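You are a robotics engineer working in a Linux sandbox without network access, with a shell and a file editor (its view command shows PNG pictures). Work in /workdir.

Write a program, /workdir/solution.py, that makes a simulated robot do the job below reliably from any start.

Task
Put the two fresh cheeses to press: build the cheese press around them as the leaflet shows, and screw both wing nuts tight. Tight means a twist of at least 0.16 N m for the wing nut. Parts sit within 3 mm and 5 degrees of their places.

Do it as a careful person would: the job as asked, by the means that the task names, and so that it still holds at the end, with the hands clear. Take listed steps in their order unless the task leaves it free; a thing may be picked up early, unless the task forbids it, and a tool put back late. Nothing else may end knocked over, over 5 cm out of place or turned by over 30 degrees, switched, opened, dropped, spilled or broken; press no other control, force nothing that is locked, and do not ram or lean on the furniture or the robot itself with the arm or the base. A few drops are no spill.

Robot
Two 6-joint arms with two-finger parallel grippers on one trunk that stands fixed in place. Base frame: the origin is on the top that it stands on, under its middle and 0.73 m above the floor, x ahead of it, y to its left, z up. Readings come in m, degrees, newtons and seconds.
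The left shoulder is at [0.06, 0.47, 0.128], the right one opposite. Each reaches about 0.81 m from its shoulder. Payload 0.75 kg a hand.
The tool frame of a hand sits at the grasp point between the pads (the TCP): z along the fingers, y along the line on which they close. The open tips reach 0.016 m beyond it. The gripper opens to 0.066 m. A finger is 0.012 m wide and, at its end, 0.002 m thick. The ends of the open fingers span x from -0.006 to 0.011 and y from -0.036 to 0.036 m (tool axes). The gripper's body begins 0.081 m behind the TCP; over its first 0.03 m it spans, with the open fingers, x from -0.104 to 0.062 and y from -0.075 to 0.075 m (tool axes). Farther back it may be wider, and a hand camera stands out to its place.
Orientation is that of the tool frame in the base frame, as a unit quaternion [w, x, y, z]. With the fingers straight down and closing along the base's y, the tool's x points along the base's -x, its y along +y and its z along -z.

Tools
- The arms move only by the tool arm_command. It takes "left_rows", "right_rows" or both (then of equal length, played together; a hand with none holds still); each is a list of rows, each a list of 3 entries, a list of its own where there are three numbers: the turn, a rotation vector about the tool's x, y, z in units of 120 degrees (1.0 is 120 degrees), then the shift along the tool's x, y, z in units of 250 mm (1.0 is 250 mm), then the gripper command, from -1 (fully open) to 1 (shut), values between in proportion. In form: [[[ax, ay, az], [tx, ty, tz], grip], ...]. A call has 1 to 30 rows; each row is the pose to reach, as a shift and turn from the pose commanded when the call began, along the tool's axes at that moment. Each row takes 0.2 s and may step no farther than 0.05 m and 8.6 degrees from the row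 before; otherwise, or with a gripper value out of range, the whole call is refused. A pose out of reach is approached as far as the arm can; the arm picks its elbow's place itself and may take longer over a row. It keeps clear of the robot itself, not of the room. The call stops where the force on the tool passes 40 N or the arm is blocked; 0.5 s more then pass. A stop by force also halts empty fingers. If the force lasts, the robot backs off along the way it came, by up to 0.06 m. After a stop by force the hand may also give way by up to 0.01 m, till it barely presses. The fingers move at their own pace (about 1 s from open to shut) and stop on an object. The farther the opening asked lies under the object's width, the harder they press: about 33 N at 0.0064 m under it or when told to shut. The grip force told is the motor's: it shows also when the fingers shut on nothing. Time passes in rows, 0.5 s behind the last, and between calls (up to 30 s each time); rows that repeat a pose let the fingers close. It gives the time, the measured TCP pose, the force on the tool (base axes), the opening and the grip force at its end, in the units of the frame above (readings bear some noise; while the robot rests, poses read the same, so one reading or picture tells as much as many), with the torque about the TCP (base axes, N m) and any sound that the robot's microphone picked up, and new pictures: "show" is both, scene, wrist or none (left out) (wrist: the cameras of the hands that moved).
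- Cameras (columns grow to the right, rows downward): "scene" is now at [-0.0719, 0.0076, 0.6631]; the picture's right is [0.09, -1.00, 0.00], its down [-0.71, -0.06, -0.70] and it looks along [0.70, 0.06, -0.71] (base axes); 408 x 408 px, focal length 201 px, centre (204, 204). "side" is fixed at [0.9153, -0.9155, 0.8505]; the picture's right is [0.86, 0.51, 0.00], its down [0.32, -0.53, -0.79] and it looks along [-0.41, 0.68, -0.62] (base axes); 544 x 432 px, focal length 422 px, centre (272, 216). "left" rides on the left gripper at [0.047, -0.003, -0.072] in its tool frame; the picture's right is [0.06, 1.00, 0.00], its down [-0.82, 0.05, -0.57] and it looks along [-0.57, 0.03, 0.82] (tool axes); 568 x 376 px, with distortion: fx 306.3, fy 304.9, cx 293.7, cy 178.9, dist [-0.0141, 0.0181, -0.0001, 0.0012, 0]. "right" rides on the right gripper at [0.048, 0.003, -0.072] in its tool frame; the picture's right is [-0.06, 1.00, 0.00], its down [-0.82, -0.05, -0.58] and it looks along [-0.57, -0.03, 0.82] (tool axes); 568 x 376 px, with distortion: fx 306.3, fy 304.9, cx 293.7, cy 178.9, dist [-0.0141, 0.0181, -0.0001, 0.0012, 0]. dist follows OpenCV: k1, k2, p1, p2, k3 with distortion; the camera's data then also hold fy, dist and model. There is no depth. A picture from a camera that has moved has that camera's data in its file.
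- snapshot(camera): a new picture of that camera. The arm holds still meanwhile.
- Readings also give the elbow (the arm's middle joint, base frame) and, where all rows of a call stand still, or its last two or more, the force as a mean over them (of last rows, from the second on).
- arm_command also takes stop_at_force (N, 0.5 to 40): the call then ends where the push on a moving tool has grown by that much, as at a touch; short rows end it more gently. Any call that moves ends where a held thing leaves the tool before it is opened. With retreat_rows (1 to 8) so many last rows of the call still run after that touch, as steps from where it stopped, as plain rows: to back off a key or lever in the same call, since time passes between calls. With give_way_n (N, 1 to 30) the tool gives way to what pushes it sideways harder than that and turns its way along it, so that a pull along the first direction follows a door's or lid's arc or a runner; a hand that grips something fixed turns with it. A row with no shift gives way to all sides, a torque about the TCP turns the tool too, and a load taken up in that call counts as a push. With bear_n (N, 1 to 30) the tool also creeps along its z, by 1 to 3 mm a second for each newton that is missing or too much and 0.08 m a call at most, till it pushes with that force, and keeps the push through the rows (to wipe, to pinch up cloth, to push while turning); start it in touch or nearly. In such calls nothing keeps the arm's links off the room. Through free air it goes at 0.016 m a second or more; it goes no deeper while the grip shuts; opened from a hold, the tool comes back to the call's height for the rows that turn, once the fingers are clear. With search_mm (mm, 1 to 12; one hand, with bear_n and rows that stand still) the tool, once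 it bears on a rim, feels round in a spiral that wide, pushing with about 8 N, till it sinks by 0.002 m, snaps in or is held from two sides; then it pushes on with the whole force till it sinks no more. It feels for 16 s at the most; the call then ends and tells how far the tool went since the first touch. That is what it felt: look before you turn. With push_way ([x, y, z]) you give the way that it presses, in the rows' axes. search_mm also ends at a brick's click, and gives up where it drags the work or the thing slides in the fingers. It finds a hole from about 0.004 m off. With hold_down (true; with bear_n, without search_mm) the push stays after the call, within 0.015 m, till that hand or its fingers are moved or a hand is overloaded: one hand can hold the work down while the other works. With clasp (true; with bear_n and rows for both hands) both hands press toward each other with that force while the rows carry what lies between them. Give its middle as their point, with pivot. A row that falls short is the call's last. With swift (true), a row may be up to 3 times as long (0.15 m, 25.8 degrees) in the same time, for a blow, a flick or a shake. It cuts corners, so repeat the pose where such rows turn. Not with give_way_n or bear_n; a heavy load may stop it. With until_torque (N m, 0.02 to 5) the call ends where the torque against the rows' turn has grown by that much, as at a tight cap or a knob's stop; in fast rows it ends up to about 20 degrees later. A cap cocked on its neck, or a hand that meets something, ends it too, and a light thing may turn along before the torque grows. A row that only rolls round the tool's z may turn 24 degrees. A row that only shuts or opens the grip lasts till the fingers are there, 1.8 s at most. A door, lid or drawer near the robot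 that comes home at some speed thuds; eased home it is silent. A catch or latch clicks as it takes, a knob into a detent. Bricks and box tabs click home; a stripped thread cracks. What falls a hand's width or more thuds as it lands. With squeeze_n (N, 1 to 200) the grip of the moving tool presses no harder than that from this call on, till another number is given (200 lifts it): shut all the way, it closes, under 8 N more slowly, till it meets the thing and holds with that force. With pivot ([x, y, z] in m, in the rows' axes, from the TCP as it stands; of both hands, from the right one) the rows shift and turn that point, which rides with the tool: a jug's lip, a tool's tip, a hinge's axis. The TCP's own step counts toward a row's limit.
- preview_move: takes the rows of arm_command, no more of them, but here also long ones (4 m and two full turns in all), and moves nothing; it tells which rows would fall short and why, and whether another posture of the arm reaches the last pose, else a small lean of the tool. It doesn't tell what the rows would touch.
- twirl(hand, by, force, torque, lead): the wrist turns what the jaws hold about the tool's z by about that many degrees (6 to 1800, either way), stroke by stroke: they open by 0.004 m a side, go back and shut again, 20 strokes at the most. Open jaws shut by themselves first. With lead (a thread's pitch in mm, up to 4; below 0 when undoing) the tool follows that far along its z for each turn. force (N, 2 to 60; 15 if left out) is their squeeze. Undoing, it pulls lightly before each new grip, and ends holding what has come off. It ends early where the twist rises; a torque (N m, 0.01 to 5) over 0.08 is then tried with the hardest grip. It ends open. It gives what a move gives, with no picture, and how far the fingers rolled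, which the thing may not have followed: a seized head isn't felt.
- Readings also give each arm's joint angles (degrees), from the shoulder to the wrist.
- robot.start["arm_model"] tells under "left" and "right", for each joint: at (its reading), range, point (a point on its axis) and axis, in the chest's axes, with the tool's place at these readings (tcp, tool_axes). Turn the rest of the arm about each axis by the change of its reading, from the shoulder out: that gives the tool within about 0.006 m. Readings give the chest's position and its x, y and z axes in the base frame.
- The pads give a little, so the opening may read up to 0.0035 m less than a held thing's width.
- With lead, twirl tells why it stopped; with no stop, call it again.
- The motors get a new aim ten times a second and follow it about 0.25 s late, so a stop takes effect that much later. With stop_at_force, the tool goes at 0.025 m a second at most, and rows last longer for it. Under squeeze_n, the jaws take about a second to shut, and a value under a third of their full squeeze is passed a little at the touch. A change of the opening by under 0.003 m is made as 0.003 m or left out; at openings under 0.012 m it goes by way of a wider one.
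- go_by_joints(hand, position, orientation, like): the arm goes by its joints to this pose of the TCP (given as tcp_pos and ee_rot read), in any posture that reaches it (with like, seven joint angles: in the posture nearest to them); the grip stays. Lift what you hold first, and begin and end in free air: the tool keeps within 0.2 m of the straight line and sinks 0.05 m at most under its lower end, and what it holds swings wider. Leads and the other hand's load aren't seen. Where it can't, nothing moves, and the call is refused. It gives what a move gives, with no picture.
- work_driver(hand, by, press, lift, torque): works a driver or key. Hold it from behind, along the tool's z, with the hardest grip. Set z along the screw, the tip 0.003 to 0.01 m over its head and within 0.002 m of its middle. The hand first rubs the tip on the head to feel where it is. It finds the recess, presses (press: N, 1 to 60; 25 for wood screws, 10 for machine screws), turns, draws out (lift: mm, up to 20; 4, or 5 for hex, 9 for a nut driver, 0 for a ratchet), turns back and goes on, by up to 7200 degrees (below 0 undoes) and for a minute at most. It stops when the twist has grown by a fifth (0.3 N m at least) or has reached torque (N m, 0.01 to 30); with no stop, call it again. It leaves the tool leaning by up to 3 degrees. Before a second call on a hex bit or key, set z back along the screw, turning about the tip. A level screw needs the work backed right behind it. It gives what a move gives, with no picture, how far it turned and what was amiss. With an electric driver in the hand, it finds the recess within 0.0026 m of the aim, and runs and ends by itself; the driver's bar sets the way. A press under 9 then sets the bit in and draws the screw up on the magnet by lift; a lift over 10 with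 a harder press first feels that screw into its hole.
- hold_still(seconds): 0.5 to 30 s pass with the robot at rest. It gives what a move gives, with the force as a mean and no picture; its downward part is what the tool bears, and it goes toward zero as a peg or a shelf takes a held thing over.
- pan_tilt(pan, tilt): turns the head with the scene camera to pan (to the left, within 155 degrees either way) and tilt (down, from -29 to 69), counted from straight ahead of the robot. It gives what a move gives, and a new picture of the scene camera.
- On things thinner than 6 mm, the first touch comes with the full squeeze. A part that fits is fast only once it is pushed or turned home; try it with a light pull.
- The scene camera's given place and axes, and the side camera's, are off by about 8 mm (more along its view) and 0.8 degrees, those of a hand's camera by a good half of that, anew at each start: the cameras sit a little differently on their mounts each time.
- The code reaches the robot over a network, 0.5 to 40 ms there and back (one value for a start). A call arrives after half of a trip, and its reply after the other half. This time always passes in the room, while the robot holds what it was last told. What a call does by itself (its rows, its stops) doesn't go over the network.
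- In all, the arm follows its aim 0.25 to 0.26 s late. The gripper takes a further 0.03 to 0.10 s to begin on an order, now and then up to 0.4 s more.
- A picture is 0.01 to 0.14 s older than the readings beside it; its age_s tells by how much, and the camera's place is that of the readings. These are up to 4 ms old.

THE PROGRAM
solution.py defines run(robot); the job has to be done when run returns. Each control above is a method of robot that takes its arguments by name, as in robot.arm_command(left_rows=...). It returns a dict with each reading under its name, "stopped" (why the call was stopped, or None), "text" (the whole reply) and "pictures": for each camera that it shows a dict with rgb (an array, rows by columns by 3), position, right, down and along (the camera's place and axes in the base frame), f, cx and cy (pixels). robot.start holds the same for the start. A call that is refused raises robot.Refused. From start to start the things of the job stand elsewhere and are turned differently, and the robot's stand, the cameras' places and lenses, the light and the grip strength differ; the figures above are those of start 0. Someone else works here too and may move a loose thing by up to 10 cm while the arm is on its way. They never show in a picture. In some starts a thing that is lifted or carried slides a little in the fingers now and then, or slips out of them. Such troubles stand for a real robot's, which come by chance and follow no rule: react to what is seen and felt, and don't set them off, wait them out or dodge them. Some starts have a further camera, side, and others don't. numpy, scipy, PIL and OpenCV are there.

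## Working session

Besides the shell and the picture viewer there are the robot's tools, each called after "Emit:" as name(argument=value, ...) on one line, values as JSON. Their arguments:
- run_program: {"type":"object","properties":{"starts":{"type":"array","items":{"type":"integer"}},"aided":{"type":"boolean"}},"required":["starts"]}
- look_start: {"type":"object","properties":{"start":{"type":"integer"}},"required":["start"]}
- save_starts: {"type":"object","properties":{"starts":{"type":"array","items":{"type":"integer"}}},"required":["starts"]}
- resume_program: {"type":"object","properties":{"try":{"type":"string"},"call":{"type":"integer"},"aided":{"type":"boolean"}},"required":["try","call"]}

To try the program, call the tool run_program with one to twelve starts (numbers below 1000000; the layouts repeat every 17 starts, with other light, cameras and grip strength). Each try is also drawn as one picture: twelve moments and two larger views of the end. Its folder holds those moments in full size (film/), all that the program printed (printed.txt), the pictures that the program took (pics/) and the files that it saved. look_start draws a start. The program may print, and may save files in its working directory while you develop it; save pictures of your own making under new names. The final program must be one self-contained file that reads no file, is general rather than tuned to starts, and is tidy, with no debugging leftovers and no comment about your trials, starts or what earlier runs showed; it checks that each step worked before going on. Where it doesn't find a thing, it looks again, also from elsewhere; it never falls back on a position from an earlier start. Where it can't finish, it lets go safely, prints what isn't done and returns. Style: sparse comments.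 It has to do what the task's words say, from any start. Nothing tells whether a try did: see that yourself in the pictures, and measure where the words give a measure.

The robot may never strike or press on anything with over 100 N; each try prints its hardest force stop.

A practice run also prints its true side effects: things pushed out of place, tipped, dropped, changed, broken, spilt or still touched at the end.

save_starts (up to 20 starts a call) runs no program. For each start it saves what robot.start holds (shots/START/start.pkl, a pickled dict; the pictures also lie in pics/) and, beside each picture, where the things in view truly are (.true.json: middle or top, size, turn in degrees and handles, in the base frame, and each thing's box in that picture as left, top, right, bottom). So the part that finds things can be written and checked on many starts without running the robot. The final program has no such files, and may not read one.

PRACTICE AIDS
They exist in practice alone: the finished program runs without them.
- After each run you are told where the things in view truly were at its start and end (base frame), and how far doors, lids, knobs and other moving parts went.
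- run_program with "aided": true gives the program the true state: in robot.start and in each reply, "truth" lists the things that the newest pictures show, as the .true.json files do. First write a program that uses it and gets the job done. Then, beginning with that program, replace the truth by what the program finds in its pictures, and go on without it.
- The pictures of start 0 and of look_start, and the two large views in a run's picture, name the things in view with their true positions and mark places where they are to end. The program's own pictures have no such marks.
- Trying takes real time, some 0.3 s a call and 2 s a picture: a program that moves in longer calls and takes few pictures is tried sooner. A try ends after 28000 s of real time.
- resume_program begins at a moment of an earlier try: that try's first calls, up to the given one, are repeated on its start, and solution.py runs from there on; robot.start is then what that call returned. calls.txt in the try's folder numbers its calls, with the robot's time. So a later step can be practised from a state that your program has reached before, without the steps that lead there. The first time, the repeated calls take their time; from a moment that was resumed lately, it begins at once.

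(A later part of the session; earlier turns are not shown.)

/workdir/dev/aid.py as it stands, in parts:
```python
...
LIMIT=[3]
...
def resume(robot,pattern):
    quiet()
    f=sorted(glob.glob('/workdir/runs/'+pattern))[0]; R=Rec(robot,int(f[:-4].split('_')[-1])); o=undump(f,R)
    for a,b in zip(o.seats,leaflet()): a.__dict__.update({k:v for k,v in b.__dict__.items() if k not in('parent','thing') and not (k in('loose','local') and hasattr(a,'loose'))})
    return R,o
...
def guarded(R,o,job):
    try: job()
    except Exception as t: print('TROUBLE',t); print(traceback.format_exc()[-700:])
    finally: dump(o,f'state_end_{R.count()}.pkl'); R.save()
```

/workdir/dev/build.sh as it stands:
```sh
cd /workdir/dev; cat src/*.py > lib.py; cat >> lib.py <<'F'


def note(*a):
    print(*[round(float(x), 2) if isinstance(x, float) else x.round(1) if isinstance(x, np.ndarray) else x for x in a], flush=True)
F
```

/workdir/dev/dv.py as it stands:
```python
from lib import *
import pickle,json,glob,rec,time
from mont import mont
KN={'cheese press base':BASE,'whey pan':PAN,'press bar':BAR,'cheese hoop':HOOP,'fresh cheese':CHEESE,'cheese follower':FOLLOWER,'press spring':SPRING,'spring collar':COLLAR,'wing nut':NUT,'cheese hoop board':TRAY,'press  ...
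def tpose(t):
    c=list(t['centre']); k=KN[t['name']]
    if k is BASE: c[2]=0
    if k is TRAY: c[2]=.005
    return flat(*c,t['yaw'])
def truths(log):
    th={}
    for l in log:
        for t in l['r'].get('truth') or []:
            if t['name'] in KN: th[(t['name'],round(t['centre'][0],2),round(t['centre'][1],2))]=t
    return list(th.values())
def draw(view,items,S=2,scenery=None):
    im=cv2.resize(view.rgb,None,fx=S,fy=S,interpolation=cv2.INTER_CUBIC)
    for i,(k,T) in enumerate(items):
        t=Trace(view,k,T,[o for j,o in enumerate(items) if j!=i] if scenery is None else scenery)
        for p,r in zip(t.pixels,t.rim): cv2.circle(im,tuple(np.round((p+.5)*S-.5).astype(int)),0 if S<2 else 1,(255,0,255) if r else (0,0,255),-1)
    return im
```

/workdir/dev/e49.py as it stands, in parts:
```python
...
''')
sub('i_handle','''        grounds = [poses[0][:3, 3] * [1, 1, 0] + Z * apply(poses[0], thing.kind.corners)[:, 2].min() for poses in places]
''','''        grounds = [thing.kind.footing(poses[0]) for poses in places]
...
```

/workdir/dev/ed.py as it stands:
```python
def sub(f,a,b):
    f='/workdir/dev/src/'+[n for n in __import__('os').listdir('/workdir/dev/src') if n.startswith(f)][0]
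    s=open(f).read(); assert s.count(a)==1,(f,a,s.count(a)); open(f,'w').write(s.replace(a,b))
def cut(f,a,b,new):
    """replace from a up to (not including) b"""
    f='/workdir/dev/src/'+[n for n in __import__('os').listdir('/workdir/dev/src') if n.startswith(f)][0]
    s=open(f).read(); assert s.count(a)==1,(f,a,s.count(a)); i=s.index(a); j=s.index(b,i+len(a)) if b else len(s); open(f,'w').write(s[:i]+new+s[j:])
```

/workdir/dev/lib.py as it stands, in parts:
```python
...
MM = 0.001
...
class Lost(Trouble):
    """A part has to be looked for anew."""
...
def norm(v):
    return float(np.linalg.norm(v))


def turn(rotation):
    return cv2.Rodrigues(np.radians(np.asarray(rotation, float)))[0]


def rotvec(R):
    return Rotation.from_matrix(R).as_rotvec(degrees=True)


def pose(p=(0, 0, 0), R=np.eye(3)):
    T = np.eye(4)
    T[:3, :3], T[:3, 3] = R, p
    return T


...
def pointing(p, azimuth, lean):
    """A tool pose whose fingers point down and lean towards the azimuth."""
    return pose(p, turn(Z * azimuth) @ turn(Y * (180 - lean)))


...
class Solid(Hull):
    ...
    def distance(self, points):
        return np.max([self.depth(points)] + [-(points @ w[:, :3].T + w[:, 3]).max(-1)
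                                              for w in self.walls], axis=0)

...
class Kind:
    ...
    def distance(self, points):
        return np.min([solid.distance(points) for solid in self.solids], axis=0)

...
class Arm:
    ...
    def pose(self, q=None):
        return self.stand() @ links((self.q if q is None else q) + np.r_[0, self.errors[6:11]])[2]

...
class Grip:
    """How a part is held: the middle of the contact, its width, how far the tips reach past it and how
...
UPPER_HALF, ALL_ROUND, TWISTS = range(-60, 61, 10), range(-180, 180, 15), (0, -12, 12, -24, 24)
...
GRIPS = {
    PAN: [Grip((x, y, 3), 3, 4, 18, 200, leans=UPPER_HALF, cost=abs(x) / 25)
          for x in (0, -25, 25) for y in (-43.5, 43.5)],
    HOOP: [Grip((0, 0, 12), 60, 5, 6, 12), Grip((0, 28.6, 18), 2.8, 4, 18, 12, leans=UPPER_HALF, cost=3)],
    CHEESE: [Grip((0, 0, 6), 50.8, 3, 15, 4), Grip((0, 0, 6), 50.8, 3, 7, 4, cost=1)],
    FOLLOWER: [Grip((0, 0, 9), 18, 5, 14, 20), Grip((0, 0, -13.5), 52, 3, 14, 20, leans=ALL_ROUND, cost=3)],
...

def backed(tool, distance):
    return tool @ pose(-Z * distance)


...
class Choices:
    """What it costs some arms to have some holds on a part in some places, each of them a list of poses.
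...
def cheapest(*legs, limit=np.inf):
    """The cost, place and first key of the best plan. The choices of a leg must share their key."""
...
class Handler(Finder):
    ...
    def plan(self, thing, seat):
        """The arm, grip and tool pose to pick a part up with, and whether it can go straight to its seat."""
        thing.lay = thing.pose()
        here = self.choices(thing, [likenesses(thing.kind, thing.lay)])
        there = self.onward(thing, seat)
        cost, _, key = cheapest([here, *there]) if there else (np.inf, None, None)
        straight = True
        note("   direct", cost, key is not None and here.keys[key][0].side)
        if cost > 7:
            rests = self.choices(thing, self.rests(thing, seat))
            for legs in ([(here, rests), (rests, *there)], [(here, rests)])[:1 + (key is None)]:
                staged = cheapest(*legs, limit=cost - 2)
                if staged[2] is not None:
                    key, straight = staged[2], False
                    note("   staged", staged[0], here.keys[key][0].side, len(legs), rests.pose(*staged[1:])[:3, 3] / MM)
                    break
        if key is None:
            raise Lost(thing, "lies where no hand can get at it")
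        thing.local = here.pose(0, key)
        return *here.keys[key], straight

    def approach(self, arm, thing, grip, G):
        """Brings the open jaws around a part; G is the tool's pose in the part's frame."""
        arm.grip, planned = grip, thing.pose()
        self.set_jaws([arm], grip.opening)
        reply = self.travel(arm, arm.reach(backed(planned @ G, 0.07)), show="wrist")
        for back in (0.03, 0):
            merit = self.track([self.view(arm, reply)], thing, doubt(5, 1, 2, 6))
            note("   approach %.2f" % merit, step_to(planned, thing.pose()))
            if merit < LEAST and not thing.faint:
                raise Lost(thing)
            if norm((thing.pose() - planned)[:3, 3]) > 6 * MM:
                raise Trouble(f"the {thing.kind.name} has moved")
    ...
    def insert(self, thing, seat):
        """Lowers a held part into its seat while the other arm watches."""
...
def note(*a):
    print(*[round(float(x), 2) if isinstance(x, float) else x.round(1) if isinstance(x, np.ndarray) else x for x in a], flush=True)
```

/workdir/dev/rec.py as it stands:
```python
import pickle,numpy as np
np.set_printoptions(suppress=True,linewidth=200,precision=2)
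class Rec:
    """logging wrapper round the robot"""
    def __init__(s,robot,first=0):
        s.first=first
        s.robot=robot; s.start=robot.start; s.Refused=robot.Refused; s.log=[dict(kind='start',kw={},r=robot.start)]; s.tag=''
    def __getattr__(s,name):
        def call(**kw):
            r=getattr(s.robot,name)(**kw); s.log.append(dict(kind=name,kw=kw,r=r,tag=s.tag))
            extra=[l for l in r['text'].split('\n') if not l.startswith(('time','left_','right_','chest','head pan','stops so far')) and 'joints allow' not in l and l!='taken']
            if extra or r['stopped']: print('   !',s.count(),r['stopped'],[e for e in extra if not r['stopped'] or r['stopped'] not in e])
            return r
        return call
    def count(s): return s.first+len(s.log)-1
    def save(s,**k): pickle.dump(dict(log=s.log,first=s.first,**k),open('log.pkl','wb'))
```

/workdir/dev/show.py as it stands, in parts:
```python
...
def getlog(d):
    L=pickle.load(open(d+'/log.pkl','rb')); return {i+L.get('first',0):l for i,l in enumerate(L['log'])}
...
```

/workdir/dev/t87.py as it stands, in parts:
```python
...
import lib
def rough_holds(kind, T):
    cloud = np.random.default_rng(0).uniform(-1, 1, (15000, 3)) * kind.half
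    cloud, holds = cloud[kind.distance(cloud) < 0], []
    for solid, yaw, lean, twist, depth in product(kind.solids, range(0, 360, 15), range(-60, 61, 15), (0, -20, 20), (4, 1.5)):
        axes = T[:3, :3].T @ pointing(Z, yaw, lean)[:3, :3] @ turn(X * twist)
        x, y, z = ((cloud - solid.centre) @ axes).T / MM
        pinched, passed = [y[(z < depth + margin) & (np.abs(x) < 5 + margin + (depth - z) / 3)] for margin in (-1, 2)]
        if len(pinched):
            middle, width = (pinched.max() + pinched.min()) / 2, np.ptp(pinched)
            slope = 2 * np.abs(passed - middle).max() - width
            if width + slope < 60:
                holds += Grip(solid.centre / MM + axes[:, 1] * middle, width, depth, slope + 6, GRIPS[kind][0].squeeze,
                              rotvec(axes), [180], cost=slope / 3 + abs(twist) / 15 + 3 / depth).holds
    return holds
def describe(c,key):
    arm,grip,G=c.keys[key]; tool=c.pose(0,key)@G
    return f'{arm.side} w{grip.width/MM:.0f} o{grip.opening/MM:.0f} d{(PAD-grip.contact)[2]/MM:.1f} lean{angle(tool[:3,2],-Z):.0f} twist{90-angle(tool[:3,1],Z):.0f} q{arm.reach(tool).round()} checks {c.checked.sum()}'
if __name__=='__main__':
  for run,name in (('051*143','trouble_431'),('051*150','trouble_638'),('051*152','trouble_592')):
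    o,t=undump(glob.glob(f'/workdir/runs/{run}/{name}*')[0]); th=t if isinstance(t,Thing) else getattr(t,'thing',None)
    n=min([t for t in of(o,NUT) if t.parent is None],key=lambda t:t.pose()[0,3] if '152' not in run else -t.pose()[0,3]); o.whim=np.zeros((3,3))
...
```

```bash
cd /workdir/dev; cat > e50.py <<'F'
from ed import *
sub('i_grip','''def backed(tool, distance):
''','''def rough_holds(kind, T):
    """Holds from all sides on a part that lies at T. They are only good enough to move it aside."""
    cloud = np.random.default_rng(0).uniform(-1, 1, (15000, 3)) * kind.half
    cloud, holds = cloud[kind.distance(cloud) < 0], []
    for solid, yaw, lean, twist, depth in product(kind.solids, range(0, 360, 15), range(-70, 71, 10),
                                                  TWISTS + (-36, 36), (4, 1.5)):
        axes = T[:3, :3].T @ pointing(Z, yaw, lean)[:3, :3] @ turn(X * twist)
        x, y, z = ((cloud - solid.centre) @ axes).T / MM
        pinched, passed = [y[(z < depth + margin) & (np.abs(x) < 5 + margin + (depth - z) / 3)] for margin in (-1, 2)]
        if len(pinched):
            middle, width = (pinched.max() + pinched.min()) / 2, np.ptp(pinched)
            slope = 2 * np.abs(passed - middle).max() - width
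            if width + slope < 61:
                holds += Grip(solid.centre / MM + axes[:, 1] * middle, width, depth, slope + 6, GRIPS[kind][0].squeeze,
                              rotvec(axes), [180], cost=slope / 3 + abs(twist) / 15 + 3 / depth).holds
    return holds


def backed(tool, distance):
''')
sub('i_handle','''        if key is None:
            raise Lost(thing, "lies where no hand can get at it")
        thing.local = here.pose(0, key)
        return *here.keys[key], straight
''','''        if key is None:
            return *self.last_resort(thing), False
        thing.local = here.pose(0, key)
        return *here.keys[key], straight

    def last_resort(self, thing):
        """The arm, grip and tool pose to get a part out of a corner in which its proper grips don't fit."""
        holds = rough_holds(thing.kind, thing.lay)
        for leeway in (0, 2 * MM) if holds else ():
            here = Choices(self, thing, self.arms, holds, [[thing.lay]], 0.03, leeway=leeway)
            key = cheapest([here])[2]
            if key is not None:
                note("   rough", leeway, here.keys[key][0].side, here.keys[key][1].width / MM, here.keys[key][1].opening / MM)
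                return here.keys[key]
        raise Lost(thing, "lies where no hand can get at it")
''')
F
python e50.py; bash build.sh; cd ..; cat > solution.py <<'F'
import sys; sys.path.insert(0,'/workdir/dev')
from aid import *
def run(robot):
    LIMIT[0]=20
    n=int(os.getcwd().split('start')[-1])
    R,o=resume(robot,{143:'051_start143/state_13_430*',150:'051_start150/state_14_637*',152:'051_start152/state_14_591*'}[n])
    guarded(R,o,o.build)
F
```

```text
(no output)
```

Emit:
resume_program(try="051_start143", call=430, aided=true)

```text
start 143: the program ran to its end; ended at 1807 s after 321 calls; force stops 0; side effects: none; picture: runs/052_start143/film.png
truly, at the start (base frame, m): cheese press base middle [0.429, 0.048, 0.08], turned 91.0 degrees; whey pan middle [0.47, -0.295, 0.019], turned -180.0 degrees; press bar middle [0.525, -0.17, 0.019], turned -180.0 degrees; cheese hoop middle [0.606, 0.275, 0.034], turned -162.0 degrees; fresh cheese middle [0.496, 0.247, 0.025], turned 63.0 degrees; cheese follower middle [0.42, 0.264, 0.028], turned 94.0 degrees; press spring middle [0.665, -0.367, 0.025], turned -144.0 degrees; spring collar middle [0.645, -0.29, 0.015], turned 90.0 degrees; cheese hoop middle [0.664, 0.468, 0.03], turned -175.0 degrees; fresh cheese middle [0.504, 0.424, 0.025], turned -20.0 degrees; cheese follower middle [0.369, 0.406, 0.028], turned -17.0 degrees; press spring middle [0.542, -0.4, 0.009], turned 178.0 degrees; spring collar middle [0.593, -0.29, 0.015], turned 90.0 degrees; wing nut middle [0.472, -0.375, 0.009], turned -156.0 degrees; wing nut middle [0.593, -0.238, 0.021], turned 90.0 degrees; leaflet middle [0.208, 0.105, 0.133], turned 81.0 degrees
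truly, at the end (base frame, m): cheese press base middle [0.395, 0.037, 0.08], turned 83.0 degrees; whey pan middle [0.395, 0.037, 0.027], turned -97.0 degrees; press bar middle [0.395, 0.038, 0.101], turned -96.0 degrees; cheese hoop middle [0.391, -0.003, 0.046], turned 150.0 degrees; fresh cheese middle [0.391, -0.005, 0.041], turned 40.0 degrees; cheese follower middle [0.391, -0.003, 0.074], turned -65.0 degrees; press spring middle [0.382, -0.063, 0.125], turned -109.0 degrees; spring collar middle [0.383, -0.063, 0.145], turned 78.0 degrees; cheese hoop middle [0.399, 0.077, 0.046], turned -130.0 degrees; fresh cheese middle [0.397, 0.077, 0.041], turned -126.0 degrees; cheese follower middle [0.4, 0.077, 0.074], turned -61.0 degrees; press spring middle [0.407, 0.137, 0.125], turned 144.0 degrees; spring collar middle [0.407, 0.138, 0.145], turned 24.0 degrees; wing nut middle [0.383, -0.064, 0.162], turned 46.0 degrees; wing nut middle [0.406, 0.139, 0.162], turned -88.0 degrees; leaflet middle [0.208, 0.105, 0.133], turned 81.0 degrees
```

Emit:
resume_program(try="051_start150", call=637, aided=true)

```text
start 150: the program ran to its end; ended at 1831 s after 159 calls; force stops 0; side effects: none; picture: runs/053_start150/film.png
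truly, at the start (base frame, m): cheese press base middle [0.492, 0.06, 0.08], turned 27.0 degrees; whey pan middle [0.47, -0.295, 0.019], turned 180.0 degrees; press bar middle [0.445, -0.137, 0.019], turned 161.0 degrees; cheese hoop middle [0.62, 0.287, 0.034], turned 86.0 degrees; fresh cheese middle [0.517, 0.314, 0.025], turned -71.0 degrees; cheese follower middle [0.413, 0.332, 0.028], turned -108.0 degrees; press spring middle [0.645, -0.34, 0.025], turned 90.0 degrees; spring collar middle [0.528, -0.378, 0.011], turned -134.0 degrees; cheese hoop middle [0.679, 0.399, 0.034], turned -24.0 degrees; fresh cheese middle [0.508, 0.46, 0.025], turned -73.0 degrees; cheese follower middle [0.374, 0.425, 0.026], turned 116.0 degrees; press spring middle [0.603, -0.315, 0.025], turned -125.0 degrees; spring collar middle [0.416, -0.377, 0.011], turned 167.0 degrees; wing nut middle [0.593, -0.378, 0.009], turned -111.0 degrees; wing nut middle [0.597, -0.218, 0.018], turned -4.0 degrees; leaflet middle [0.192, 0.106, 0.133], turned 87.0 degrees
truly, at the end (base frame, m): cheese press base middle [0.371, 0.059, 0.08], turned 85.0 degrees; whey pan middle [0.371, 0.059, 0.027], turned -95.0 degrees; press bar middle [0.372, 0.06, 0.101], turned 85.0 degrees; cheese hoop middle [0.368, 0.018, 0.046], turned 43.0 degrees; fresh cheese middle [0.368, 0.018, 0.041], turned -123.0 degrees; cheese follower middle [0.368, 0.017, 0.074], turned 80.0 degrees; press spring middle [0.364, -0.043, 0.125], turned 139.0 degrees; spring collar middle [0.362, -0.042, 0.145], turned 44.0 degrees; cheese hoop middle [0.375, 0.098, 0.046], turned -16.0 degrees; fresh cheese middle [0.376, 0.098, 0.041], turned 167.0 degrees; cheese follower middle [0.376, 0.097, 0.074], turned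 -129.0 degrees; press spring middle [0.382, 0.16, 0.125], turned -172.0 degrees; spring collar middle [0.381, 0.161, 0.145], turned -35.0 degrees; wing nut middle [0.361, -0.042, 0.162], turned -159.0 degrees; wing nut middle [0.38, 0.161, 0.162], turned 180.0 degrees; leaflet middle [0.192, 0.106, 0.133], turned 87.0 degrees
```

Emit:
resume_program(try="051_start152", call=591, aided=true)

```text
start 152: the program ran to its end; ended at 2423 s after 355 calls; force stops 0; side effects: none; picture: runs/054_start152/film.png
truly, at the start (base frame, m): cheese press base middle [0.484, 0.079, 0.08], turned 5.0 degrees; whey pan middle [0.462, -0.39, 0.017], turned 108.0 degrees; press bar middle [0.525, -0.17, 0.019], turned -180.0 degrees; cheese hoop middle [0.62, 0.486, 0.03], turned -73.0 degrees; fresh cheese middle [0.501, 0.253, 0.025], turned -131.0 degrees; cheese follower middle [0.419, 0.329, 0.028], turned -154.0 degrees; press spring middle [0.598, -0.401, 0.01], turned -2.0 degrees; spring collar middle [0.645, -0.29, 0.015], turned 90.0 degrees; cheese hoop middle [0.59, 0.389, 0.034], turned -178.0 degrees; fresh cheese middle [0.502, 0.443, 0.025], turned 86.0 degrees; cheese follower middle [0.401, 0.455, 0.028], turned 97.0 degrees; press spring middle [0.582, -0.298, 0.025], turned -113.0 degrees; spring collar middle [0.655, -0.357, 0.015], turned -124.0 degrees; wing nut middle [0.667, -0.25, 0.017], turned 171.0 degrees; wing nut middle [0.533, -0.217, 0.018], turned 173.0 degrees; leaflet middle [0.198, -0.06, 0.133], turned 79.0 degrees
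truly, at the end (base frame, m): cheese press base middle [0.407, 0.028, 0.08], turned 85.0 degrees; whey pan middle [0.407, 0.029, 0.027], turned -95.0 degrees; press bar middle [0.408, 0.028, 0.101], turned -95.0 degrees; cheese hoop middle [0.411, 0.068, 0.046], turned -92.0 degrees; fresh cheese middle [0.404, -0.011, 0.041], turned 163.0 degrees; cheese follower middle [0.404, -0.012, 0.074], turned -83.0 degrees; press spring middle [0.399, -0.076, 0.125], turned -156.0 degrees; spring collar middle [0.415, 0.129, 0.145], turned 117.0 degrees; cheese hoop middle [0.404, -0.012, 0.046], turned 133.0 degrees; fresh cheese middle [0.41, 0.067, 0.041], turned -102.0 degrees; cheese follower middle [0.411, 0.067, 0.074], turned -155.0 degrees; press spring middle [0.416, 0.128, 0.125], turned -149.0 degrees; spring collar middle [0.398, -0.074, 0.145], turned -80.0 degrees; wing nut middle [0.232, -0.334, 0.011], turned 88.0 degrees; wing nut middle [0.415, 0.13, 0.162], turned -165.0 degrees; leaflet middle [0.198, -0.06, 0.133], turned 79.0 degrees
```

```bash
cd /workdir/runs; for d in 052_start143 053_start150 054_start152; do echo "#### $d"; grep -vE "^ +(base|look|shifted|hold|stroke|z |candidate)" $d/notes.txt | cut -c1-150 | head -120; done
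```

```text
#### 052_start143
== 13 wing nut call 430
   inspect 0.66 1
   direct inf False
   rough 0 right 31.43 38.14
   approach 0.58 [ 0.  -0.3  0.4 -0.6 -1.2  0.5]
   approach 0.48 [ 0.1 -0.4  0.6 -0.6 -1.6  0.5]
   width 30.8
   picked [ 0.  -0.1  0.6 -0.3 -2.2  0.3]
   set down 0.57 [ 432.  -336.    18.2] [ 1.1 -0.2 -0.   1.6 -4.7  0.2]
   took 71s cpu 19s
== 13 wing nut call 445
   inspect 0.62 1
   direct 10.04 right
   staged 6.92 right 2 [403.3  71.2 120.3]
   approach 0.52 [ 0.2 -0.1 -0.3 -0.  -0.  -0. ]
   approach 0.56 [ 0.3 -0.2 -0.3 -0.1  0.  -0.1]
   width 10.9
   picked [ 1.  -0.8  1.3  2.8 -2.1 -3.9]
   set down 0.75 [403.3  71.1 120.2] [ 0.8 -0.5  0.4  0.4 -0.1 -1. ]
   took 58s cpu 9s
== 13 wing nut call 463
   inspect 0.60 1
   direct 0.72 left
   approach 0.59 [-0.1  0.   0.  -0.1  0.  -0.3]
   approach 0.60 [-0.1  0.   0.  -0.2 -0.  -0.5]
   width 39.9
   picked [ 0.2  0.   0.4 -0.6 -0.9 -0.4]
   hover [-0.2 -0.2  4.5 -0.2 -0.1  0.1] [-50.  14.  81.  14.  73. 131.]
   probe 0.0 [-0.7  0.2 -2.6 -0.1 -0.  -0.2]
   aside 0.8 above -1.1
   confirm 0.59 0.59 aside 0.9 height -0.1 [-0.9  0.2 -0.1 -0.1 -0.1 -0.8] [-0.8  0.2 -0.3 -1.1 -0.6 -0.9]
   took 69s cpu 9s
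== 13 wing nut call 486
   approach 0.63 [-0.1  0.  -0.  -0.  -0.1  0. ]
   approach 0.62 [-0.1  0.1 -0.1 -0.1 -0.1  0.1]
   took 331s cpu 9s
== 14 wing nut call 598
   inspect 0.57 1
   direct inf False
   staged 10.02 right 2 [ 384.  -432.     9.5]
   approach 0.64 [-0.  -0.   0.  -0.1 -0.  -0. ]
   approach 0.65 [-0.  -0.   0.  -0.1 -0.1 -0. ]
   width 10.5
   picked [ 0.2  0.1 -0.2 -0.6  6.1 -1.8]
   set down 0.67 [ 384.  -480.     9.5] [ 2.2 -0.3  0.2 -3.1  2.4  1.1]
   took 65s cpu 15s
== 14 wing nut call 613
   inspect 0.62 1
   direct 7.11 right
   approach 0.52 [-1.6 -0.1 -0.7  6.5 -1.3  2.2]
   approach 0.50 [-1.9 -0.2 -1.6  6.6 -0.6  1.4]
   width 10.9
   picked [ 1.7 -0.6 -0.3  3.3  6.1 -1.8]
   hover [-0.3 -0.3  1.9 -0.2  0.1 -0.1] [ 69.  23.  79. -49.  77. 144.]
   probe 0.0 [-0.5 -0.6 -2.4 -0.2  0.   0.1]
   aside 0.5 above -1.1
   confirm 0.66 0.66 aside 0.5 height 0.1 [-0.3 -0.3  0.1 -0.1 -0.  -0.7] [-0.6 -0.2  0.3 -0.5 -0.1 -1.1]
   took 63s cpu 7s
== 14 wing nut call 635
   approach 0.74 [-0.2  0.2  0.1 -0.1  0.1 -0.6]
   approach 0.71 [-0.2  0.2  0.2 -0.1  0.1 -0.7]
   took 343s cpu 10s
#### 053_start150
== 14 wing nut call 637
   inspect 0.61 1
   direct inf False
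   rough 0 left 17.31 25.65
   approach 0.68 [ 0. -0. -0. -0.  0. -0.]
   approach 0.63 [ 0.  -0.  -0.   0.2 -0.   0.1]
   width 18.0
   picked [-0.2 -0.1  0.1  0.2  0.7 -0.4]
   set down 0.71 [288.  480.   13.1] [ -6.    4.1  -5.9 -29.9 -11.9   0.3]
   took 72s cpu 19s
== 14 wing nut call 653
   inspect 0.63 1
   direct 1.29 left
   approach 0.53 [ 0.6  1.3  1.4  0.7 -0.4  0.3]
   approach 0.57 [ 0.7  1.7  1.6  0.7 -0.5  0.5]
   width 40.0
   picked [ 0.2  0.2 -0.7  0.5 -0.3  0.1]
   hover [ 0.5 -0.2  4.4 -0.  -0.  -0. ] [ -55.   28.   63.  -14.   61. -154.]
   probe 0.0 [ 0.2 -0.2 -1.9 -0.3  0.   0.2]
   aside 0.8 above -1.1
   confirm 0.61 0.61 aside 0.6 height 0.1 [-0.2  0.6  0.1 -0.1 -0.   0.4] [-0.3  0.6  0.1 -0.7  0.9  0.3]
   took 88s cpu 9s
== 14 wing nut call 679
   approach 0.69 [-0.  -0.1  0.  -0.  -0.   0. ]
   approach 0.63 [-0.  -0.1  0.  -0.   0.   0. ]
   took 373s cpu 11s
#### 054_start152
== 14 wing nut call 591
   inspect 0.71 1
   direct inf False
   rough 0 right 18.37 25.53
   approach 0.75 [-0.2 -0.3  0.2 -0.1  0.4  0.8]
   approach 0.71 [-0.2 -0.3  0.2 -0.3  0.5  0.9]
   width 14.0
   picked [  0.9  -0.4  -0.9   4.3  -1.3 -11.5]
      rejected wing nut 0.63 [ 3.6  0.6 -2.7 -0.3 16.   0.4]
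   set down 0.66 [ 240.  -480.    14.6] [ 1.1 -0.5 -0.  -0.   0.   0. ]
   took 53s cpu 11s
== 14 wing nut call 608
   inspect 0.58 1
   direct inf False
   rough 0 right 15.8 21.8
   approach 0.57 [ 0.2 -0.7 -0.3  0.3  0.1 -0.1]
   approach 0.54 [-0.  -1.2 -0.9  0.7  0.3 -0.6]
   width 14.2
   picked [ 0.2 -0.3  0.4  0.5 -1.  13.9]
   set down 0.55 [ 240.  -384.    10.6] [ 0.6  0.4  0.  -0.   0.1 -0.1]
   took 51s cpu 10s
== 14 wing nut call 625
   inspect 0.67 1
   direct inf False
   rough 0 right 15.91 21.91
   approach 0.63 [ 0.4 -0.2  0.1  0.2 -0.  -0. ]
   approach 0.56 [ 0.4 -0.6  0.1  0.1 -0.1  0.2]
   width 14.2
   picked [ 0.2  0.  -0.9 -0.8 -0.6 11.9]
   set down 0.64 [ 288.  -480.    10.5] [ 0.9  0.4  0.1  0.8 -0.1  0.5]
   took 41s cpu 9s
== 14 wing nut call 640
   inspect 0.55 1
   direct inf False
   rough 0 right 39.66 46.16
   approach 0.55 [-0.  -0.1  0.1 -0.2  0.  -0. ]
   approach 0.61 [-0.  -0.   0.1 -0.3 -0.  -0. ]
   width 39.8
   picked [ 0.4  0.1 -1.   1.1 -0.7  0.2]
   set down 0.64 [ 288.  -480.    10.7] [ 0.2 -0.5  0.  -0.5  0.8 -0.4]
   took 42s cpu 9s
== 14 wing nut call 656
   inspect 0.63 1
   direct inf False
   rough 0 right 15.77 21.77
   approach 0.61 [-0.2  0.4  0.4 -2.7  0.5  0.3]
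   approach 0.63 [-0.5  0.3  0.6 -2.5  1.1 -0. ]
   width 14.8
   picked [-0.1 -0.1  0.6 -0.8 -0.4 -0.2]
   set down 0.62 [ 288.  -480.    10.5] [ 0.5  0.4 -0.   0.2  0.7 -2.2]
   took 46s cpu 10s
== 14 wing nut call 672
   inspect 0.65 1
   direct inf False
   rough 0 right 39.73 45.91
   approach 0.71 [ 0.   0.3  0.1  0.   0.4 -0.1]
   approach 0.79 [-0.1  0.2  0.1 -0.   0.1 -0.1]
   width 39.6
   picked [ 0.2 -0.1 -0.5 -0.1 -0.7  0.2]
   set down 0.64 [ 336.  -432.    10.6] [-0.2  1.1  0.  -0.3 -0.3  0.5]
   took 43s cpu 9s
== 14 wing nut call 688
   inspect 0.64 1
   direct inf False
   rough 0 right 15.92 21.92
   approach 0.66 [ 0.1 -0.1  0.  -0.1 -0.2 -0. ]
   approach 0.63 [ 0.1 -0.   0.  -0.3 -0.2  0. ]
   width 14.0
   picked [ 0.7 -0.2 -0.8  2.7 -1.2  5.6]
   set down 0.64 [ 240.  -432.    10.6] [ 0.  -0.3  0.1 -1.   0.3 -0.9]
   took 40s cpu 9s
== 14 wing nut call 703
   inspect 0.64 1
   direct inf False
   rough 0 right 39.66 46.29
   approach 0.53 [-0.2 -0.4 -0.1 -0.  -0.1  0.1]
   approach 0.51 [ 0.2 -0.8 -0.2  0.  -0.3  0.3]
   width 39.8
   picked [ 0.6  0.  -0.3 -0.5 -0.8 -0.4]
   set down 0.62 [ 288.  -480.    10.7] [-1.2  0.9 -0.  -0.   0.1 -0.2]
   took 45s cpu 9s
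== 14 wing nut call 720
   inspect 0.68 1
   direct inf False
   rough 0 right 39.88 46.02
   approach 0.53 [-0.1 -0.  -0.   0.1 -0.  -0. ]
   approach 0.57 [ 0.6 -0.3  0.   0.3 -0.2 -0. ]
   width 39.8
   picked [ 0.3 -0.2 -0.7 -0.2 -0.8 -0.1]
   set down 0.67 [ 336.  -480.    10.6] [-0.5 -0.2 -0.  -1.2  0.6  0. ]
   took 47s cpu 9s
== 14 wing nut call 737
   inspect 0.63 1
   direct inf False
   rough 0 right 15.9 21.9
   approach 0.64 [ 0.5  0.6 -0.3  4.5 -3.4 -0.4]
   approach 0.45 [ 0.3  0.2  0.1  4.  -3.  -0.3]
   width 14.0
   picked [ 0.5 -0.1 -0.2 -0.1  1.3  5.6]
   set down 0.66 [ 288.  -432.    10.6] [ 0.3 -0.4 -0.1  0.5 -0.1  0.5]
   took 45s cpu 9s
== 14 wing nut call 753
   inspect 0.59 1
   direct inf False
   rough 0 right 15.88 21.88
   approach 0.62 [ 0.  -0.1  0.  -0.2 -0.2  0.1]
   approach 0.60 [ 0.  -0.2  0.  -0.2 -0.2  0. ]
   width 14.0
   picked [-0.5  0.1  1.3 -3.1  1.9  1. ]
   set down 0.73 [ 240.  -432.    10.7] [ 0.5  0.5 -0.2 -1.2 -0.9  0.1]
   took 40s cpu 9s
== 14 wing nut call 768
   inspect 0.60 1
   direct inf False
   rough 0 right 39.33 45.74
   approach 0.61 [-0.   0.   0.   0.2 -0.1 -0.1]
   approach 0.64 [-0.1  0.1  0.   0.4 -0.2 -0.2]
   width 39.6
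   picked [-0.  -0.2 -0.5 -0.8 -0.3 -0.2]
   set down 0.63 [ 240.  -336.    10.8] [-0.4 -0.4 -0.3  1.1 -0.4  0.1]
```

```bash
cd /workdir/dev; cat calls.py; cat > t90.py <<'F'
from show import *
import sys
d=glob.glob('/workdir/runs/'+sys.argv[1])[0]; log=getlog(d); last=None
for i,l in sorted(log.items()):
    for t in l['r'].get('truth') or []:
        if sys.argv[2] in t['name']:
            p=np.array(t.get('middle'))*1000
            if last is not None and norm(p-last)>float(sys.argv[3]): print(i,p.round(1),(p-last).round(1))
            last=p; break
F
python t90.py "052*143" "press base" 0.7
```

```text
"""calls.py run a b [side]"""
from show import *
d=glob.glob('/workdir/runs/'+sys.argv[1])[0]; log=getlog(d); a,b=int(sys.argv[2]),int(sys.argv[3]); o=at(d,'state_end*'); names=sys.argv[5:] 
arm=o.left if sys.argv[4]=='l' else o.right; s=arm.side
for i in range(a,b+1):
    l=log[i]; r=l['r']; arm.read(r); T=arm.pose(); n=len(l['kw'].get(s+'_rows',[]))
    if not n and l['kind']=='arm_command' and not r['pictures']: continue
    tr=[(np.round(np.array(t['centre'])/MM).astype(int).tolist(),t.get('tilt')) for t in r.get('truth') or [] if any(x in t['name'] for x in names) and 'board' not in t['name']]
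    print(i,l['kind'][:3],n,'t%.0f'%r['time'],(T[:3,3]/MM).round(1),arm.q.round().astype(int),'w%.1f g%.0f'%(arm.width/MM,r[s+'_finger_force']),np.round(r[s+'_force']),(r['stopped'] or '')[:60],*tr)Traceback (most recent call last):
  File "/workdir/dev/t90.py", line 7, in <module>
    p=np.array(t.get('middle'))*1000
      ~~~~~~~~~~~~~~~~~~~~~~~~~^~~~~
TypeError: unsupported operand type(s) for *: 'NoneType' and 'int'
```

```bash
cd /workdir/dev; sed -i "s/t.get('middle')/t.get('centre')/" t90.py; python t90.py "052*143" "press base" 0.7; for s in 141 146 147 148 149 150 151 152; do echo "$s: $(python t90.py "051*$s" "press base" 1.5 | awk '$1>60' | tr '\n' ';')"; done
```

```text
506 [397.  31.  80.] [0. 1. 0.]
510 [397.  32.  80.] [0. 1. 0.]
511 [397.  32.  81.] [0. 0. 1.]
512 [397.  32.  80.] [ 0.  0. -1.]
516 [397.  33.  80.] [0. 1. 0.]
527 [397.  34.  81.] [0. 1. 1.]
528 [397.  35.  80.] [ 0.  1. -1.]
532 [397.  36.  81.] [0. 1. 1.]
533 [397.  36.  80.] [ 0.  0. -1.]
536 [396.  36.  80.] [-1.  0.  0.]
537 [397.  36.  80.] [1. 0. 0.]
542 [397.  38.  81.] [0. 2. 1.]
543 [397.  38.  80.] [ 0.  0. -1.]
549 [398.  38.  80.] [1. 0. 0.]
559 [397.  39.  80.] [-1.  1.  0.]
572 [397.  39.  81.] [0. 0. 1.]
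575 [398.  40.  80.] [ 1.  1. -1.]
655 [398.  39.  80.] [ 0. -1.  0.]
659 [397.  39.  81.] [-1.  0.  1.]
660 [398.  39.  80.] [ 1.  0. -1.]
666 [397.  39.  81.] [-1.  0.  1.]
667 [397.  39.  80.] [ 0.  0. -1.]
670 [398.  39.  80.] [1. 0. 0.]
671 [396.  38.  81.] [-2. -1.  1.]
672 [396.  38.  80.] [ 0.  0. -1.]
680 [396.  38.  81.] [0. 0. 1.]
681 [396.  38.  80.] [ 0.  0. -1.]
690 [395.  38.  81.] [-1.  0.  1.]
691 [395.  38.  80.] [ 0.  0. -1.]
695 [395.  38.  81.] [0. 0. 1.]
696 [395.  38.  80.] [ 0.  0. -1.]
697 [395.  37.  80.] [ 0. -1.  0.]
699 [395.  38.  80.] [0. 1. 0.]
708 [395.  37.  80.] [ 0. -1.  0.]
715 [395.  38.  80.] [0. 1. 0.]
721 [395.  37.  80.] [ 0. -1.  0.]
726 [395.  38.  80.] [0. 1. 0.]
729 [395.  37.  80.] [ 0. -1.  0.]
732 [395.  38.  80.] [0. 1. 0.]
739 [395.  37.  80.] [ 0. -1.  0.]
141: 422 [382. -29.  80.] [2. 2. 0.];
146: 514 [376. -52.  81.] [1. 2. 1.];515 [375. -51.  80.] [-1.  1. -1.];
147: 381 [348. -49.  80.] [-19. -22.   0.];773 [349. -45.  80.] [0. 2. 0.];948 [347. -45.  81.] [-1. -1.  1.];
148: 557 [361.  -8.  80.] [2. 3. 0.];
149: 416 [395. -24.  80.] [ 0. -2.  0.];417 [396. -41.  80.] [  1. -17.   0.];468 [397. -40.  81.] [1. 2. 1.];493 [398. -36.  81.] [1. 3. 1.];505 [399. -34.  80.] [0. 2. 0.];510 [401. -30.  81.] [2. 4. 1.];
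150: 
151: 436 [389. -36.  81.] [1. 1. 1.];446 [388. -32.  82.] [-1.  2.  2.];448 [388. -32.  80.] [ 0.  0. -2.];457 [390. -29.  80.] [2. 2. 0.];
152: 
```

```bash
cd /workdir/dev; export OMP_NUM_THREADS=1; python calls.py 051*149 408 420 l "press base" | cut -c1-200;  python calls.py 051*149 408 420 r "press base" | cut -c1-200; grep -n "^==" ../runs/051_start149/notes.txt | tail -7; echo; awk '/^== 8 bar/{f=1} /^== 9 /{f=0} f' ../runs/051_start147/notes.txt | grep -vE "^ +(base|look|shifted|hold|candidate|approach)" | cut -c1-130 | head -130
```

```text
411 arm 0 t1069 [358.7 469.9 263.4] [  0 -15 100   0  90   0] w65.9 g0 [-1.  0. -0.]  ([395, -22, 80], 0)
412 arm 0 t1079 [358.7 469.9 263.4] [  0 -15 100   0  90   0] w65.9 g0 [-0.  0.  0.]  ([395, -22, 80], 0)
416 arm 0 t1086 [358.7 470.  263.4] [  0 -15 100   0  90   0] w65.9 g0 [-0. -0. -0.]  ([395, -24, 80], 0)
417 arm 0 t1088 [358.7 470.  263.4] [  0 -15 100   0  90   0] w65.9 g0 [ 0. -0.  0.]  ([396, -41, 80], 0)
419 arm 17 t1098 [345.7  54.8 190.1] [-56  27  59   0  91 -17] w65.9 g0 [-0.  0.  0.]  ([396, -41, 80], 0)
420 arm 3 t1100 [345.7  54.6 190.2] [-56  27  59   0  91 -17] w53.6 g0 [-0.  1. -0.]  ([396, -41, 80], 0)
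408 arm 7 t1063 [ 443.5 -228.9   22.7] [ 35  49  58  -6 105  25] w21.2 g0 [1. 1. 0.]  ([395, -22, 80], 0)
409 arm 3 t1065 [ 443.8 -229.6   24.3] [ 35  49  58  -6 105  25] w10.4 g24 [-1. -0.  0.]  ([395, -22, 80], 0)
410 arm 7 t1067 [ 444.3 -228.8   40.5] [ 35  48  57  -6 107  25] w10.4 g23 [-1.  0. -2.]  ([395, -22, 80], 0)
411 arm 7 t1069 [ 444.9 -228.4   70.6] [ 35  46  54  -6 111  24] w10.4 g24 [1. 2. 0.]  ([395, -22, 80], 0)
412 arm 24 t1079 [415.2   7.8 165.3] [ 39  37  65  57  69 -56] w10.4 g23 [1. 1. 0.]  ([395, -22, 80], 0)
413 arm 7 t1082 [414.8   9.  135.8] [ 39  38  69  61  66 -61] w10.4 g24 [ 0.  1. -1.]  ([395, -22, 80], 0)
414 arm 4 t1083 [414.6   8.6 134. ] [ 38  38  70  61  65 -62] w10.4 g24 [2. 2. 3.]  ([395, -22, 80], 0)
415 arm 3 t1084 [414.1   7.1 133.4] [ 38  38  70  61  66 -62] w21.2 g0 [-1. -0. -0.]  ([395, -22, 80], 0)
416 arm 7 t1086 [415.5 -11.3 143.8] [ 37  36  71  60  69 -62] w21.2 g0 [ 4.  6. -1.]  ([395, -24, 80], 0)
417 arm 8 t1088 [430.3 -46.  163.5] [ 32  33  72  59  73 -62] w21.2 g0 [1. 0. 0.]  ([396, -41, 80], 0)
418 arm 18 t1094 [ 362.1 -469.9  264. ] [  0 -15 100   0  90   0] w21.2 g0 [ 0. -1.  0.]  ([396, -41, 80], 0)
419 arm 0 t1098 [ 362.1 -469.8  263.9] [  0 -15 100   0  90   0] w21.2 g0 [ 0. -0. -0.]  ([396, -41, 80], 0)
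318:== 11 collar call 342
350:== 12 collar call 375
373:== 13 wing nut call 400
385:== 13 wing nut call 417
409:== 13 wing nut call 443
439:== 14 wing nut call 561
463:== 14 wing nut call 588

== 8 bar call 244
   inspect 0.97 1
   direct 0.78 right
   width 29.7
   picked [ 0.  -0.  -0.1 -0.   0.  -0. ]
   hover [-0.4 -0.1  3.7  0.   0.1 -0.1] [ 49.  25.  66.  15.  76. 138.]
   probe 0.0 [ 0.6  0.2 -4.4 -0.1  0.  -0.1]
   aside 1.1 above -1.4
   hover [-0.  -0.5  3.3 -0.1  0.1  0. ] [ 49.  25.  73.  15.  70. 136.]
   probe 0.0 [ 0.8  0.2 -4.8  0.1 -0.2  0. ]
   aside 0.9 above 2.1
   hover [-0.2  0.3  3.9  0.1 -0.1 -0.1] [ 48.  24.  75.  18.  67. 134.]
   probe 0.0 [-0.4 -0.1 -4.2  0.2 -0.2 -0. ]
   aside 0.8 above 3.4
   hover [ 0.5 -0.1  3.7  0.   0.  -0.2] [ 49.  25.  72.  15.  70. 136.]
   probe 0.0 [ 0.9  0.6 -0.4  0.6 -0.3 -0.1]
   aside 1.0 above 2.8
   hover [-0.8 -0.2  3.4 -0.1  0.1 -0. ] [ 49.  24.  74.  15.  68. 136.]
   probe 0.0 [ 0.1  0.  -3.   0.3 -0.1 -0.1]
   aside 0.1 above 2.9
   hover [-1.2 -0.6  3.6 -0.   0.1  0. ] [ 50.  25.  71.  13.  71. 138.]
   probe 0.0 [-0.4  0.2 -0.7  0.5 -0.4  0. ]
   aside 0.8 above 2.4
   hover [ 0.3 -0.5  3.6 -0.1  0.   0.1] [ 50.  25.  72.  13.  70. 138.]
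   probe 0.0 [ 0.5 -0.  -0.6  0.6 -0.2  0.1]
   aside 0.6 above 2.6
   hover [ 0.   0.9  3.3  0.   0.  -0.2] [ 49.  25.  72.  14.  70. 137.]
   probe 0.0 [ 0.6  0.8 -0.6  0.6 -0.4 -0.2]
   aside 1.3 above 3.6
   hover [-0.6 -0.9  3.9  0.1 -0.1  0. ] [ 49.  25.  73.  15.  69. 137.]
   probe 0.0 [-0.1 -0.  -5.2  0.4 -0.2 -0.3]
   aside 0.8 above 3.5
   hover [ 0.4  0.2  4.  -0.1  0.1  0.2] [ 50.  27.  69.  13.  73. 139.]
   probe 0.0 [ 0.4  0.7 -0.5  0.6 -0.2 -0.1]
   aside 1.0 above 2.6
   hover [-0.8  0.2  4.2  0.  -0.1 -0.1] [ 50.  26.  70.  13.  72. 139.]
   probe 0.0 [-0.1  0.8 -0.5  0.5 -0.3 -0.1]
   aside 0.9 above 2.5
   hover [ 0.4 -0.7  3.5 -0.  -0.1 -0.1] [ 49.  26.  71.  14.  71. 138.]
   probe 0.0 [ 0.5 -0.4 -4.6  0.2 -0.1  0.1]
   aside 0.6 above 1.6
   hover [ 0.8  0.9  2.3  0.  -0.1 -0.1] [ 49.  25.  72.  15.  69. 137.]
   probe 0.0 [ 0.9  0.8 -0.7  0.6 -0.2 -0. ]
   aside 0.6 above 2.6
v/lib.py", line 1729, in enter call 375
   RECOVER the bar does not go in
v/lib.py", line 959, in follow call 381
   RECOVER an arm has not arrived
   verify 1.16 1.09 [ 284.9 -488.4   10. ]
== 8 bar call 393
   inspect 0.96 1
   direct 1.49 right
   width 29.7
   picked [-0.3  0.1  0.7  0.3 -0.1 -0. ]
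   hover [ 0.4 -0.3  3.3 -0.1 -0.1  0. ] [ 52.  24.  67.  11.  73. 150.]
   probe 0.0 [ 1.5  0.8 -4.7  0.3 -0.4 -0.3]
   aside 1.7 above 8.3
   hover [-0.8 -0.   4.2 -0.  -0.1 -0. ] [ 53.  28.  59.   9.  82. 152.]
   probe 0.0 [ 0.6  2.3 -4.1  0.7 -0.4  0. ]
   aside 1.2 above 6.7
   hover [-0.4 -0.   1.7  0.   0.1 -0. ] [ 54.  33.  51.   7.  89. 154.]
   probe 0.0 [-0.5 -0.4 -5.2  0.3 -0.2 -0.2]
   aside 0.7 above 7.0
   hover [ 0.4 -0.4  4.2  0.1  0.1 -0.1] [ 55.  37.  44.   4.  96. 155.]
   probe 0.0 [ 1.1  0.7 -7.5  0.4 -0.3 -0.2]
   aside 2.1 above 9.3
   hover [-1.3  0.4  1.4  0.2 -0.1  0. ] [ 57.  45.  29.   0. 108. 155.]
   probe 0.0 [-0.4  1.2 -4.6  0.5 -0.4  0.1]
   aside 1.5 above 7.1
   hover [ 1.9  0.1  5.2  4.3 -2.9 -0. ] [ 57.  44.  31.  -1. 106. 156.]
   probe 0.0 [ 1.2  0.1 -4.3  3.  -1.9 -0.1]
   aside 1.4 above 6.3
   hover [ 1.1  3.6  4.1  5.6 -3.5  0. ] [ 57.  44.  30.  -0. 106. 155.]
   probe 0.0 [ 0.9  2.8 -4.   4.5 -2.9 -0. ]
   aside 2.8 above 10.8
   hover [ 0.3  0.6  8.3  6.7 -4.2  0. ] [ 57.  42.  32.  -0. 105. 155.]
   probe 0.0 [-0.2  0.3 -5.7  4.3 -2.8 -0. ]
   aside 0.2 above 6.9
   hover [ 2.6  2.  -0.4  6.2 -3.9  0. ] [ 57.  44.  32.  -0. 105. 155.]
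   probe 0.0 [  2.6   1.9 -11.4   5.2  -3.5   0. ]
   aside 3.7 above 13.6
      rejected press base 0.54 [ 1.4  2.8 -0.7  0.   0.5 -0.2]
   hover [ 0.4  3.   2.3 10.1 -6.5 -0. ] [ 58.  43.  32.  -3. 105. 156.]
   probe 0.0 [ 0.4  4.1 -6.3  9.1 -5.9 -0. ]
   aside 6.0 above 17.5
   hover [ 2.5  2.1  3.9  9.  -5.8 -0. ] [ 58.  45.  28.  -3. 108. 156.]
   probe 0.0 [ 2.8  1.3 -7.4  8.9 -6.   0. ]
   aside 4.1 above 15.4
   hover [ 3.   4.4  3.6 10.3 -6.8  0. ] [ 58.  42.  33.  -3. 104. 156.]
   probe 0.0 [ 2.4  5.3 -4.5  9.5 -6.1 -0. ]
   aside 5.0 above 19.1
v/lib.py", line 1729, in enter call 539
   RECOVER the bar does not go in
ev/lib.py", line 480, in reach call 545
   RECOVER a place is out of reach
   set down 0.99 [480. -96.   9.] [-0.4 -1.7 -0.4  0.2 -0.1  0. ]
== 8 bar call 556
   inspect 0.95 1
   direct 2.01 right
   width 29.7
   picked [-0.3  0.1  0.   0.6 -0.7 -0.1]
   hover [-0.2 -0.2  4.5 -0.1 -0.1  0.1] [ 50.  19.  74.  13.  73. -33.]
   probe 0.0 [ 0.5  0.4 -6.6  0.1 -0.3  0.1]
   aside 1.2 above 2.5
   hover [-0.5 -0.5  3.8 -0.1  0.  -0. ] [ 49.  17.  78.  15.  68. -35.]
   probe 0.0 [-0.4  0.  -6.7  0.1 -0.1  0.2]
   aside 0.6 above -3.6
   hover [-0.3 -0.7  2.4 -0.1  0.1 -0.2] [ 49.  18.  84.  16.  62. -37.]
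   probe 0.0 [ 0.1  0.2 -6.7 -0.1  0.  -0. ]
   aside 0.6 above -3.7
   down  [-0.3 -0.2 -0.9  0.  -0.1  0.1]
   confirm 0.89 0.89 aside 1.2 height -0.7 [-0.2  0.9 -0.8 -0.  -0.1  0.3] [-0.2  0.9 -0.9 -0.1 -0.5  0.3]
   took 99s cpu 11s
```

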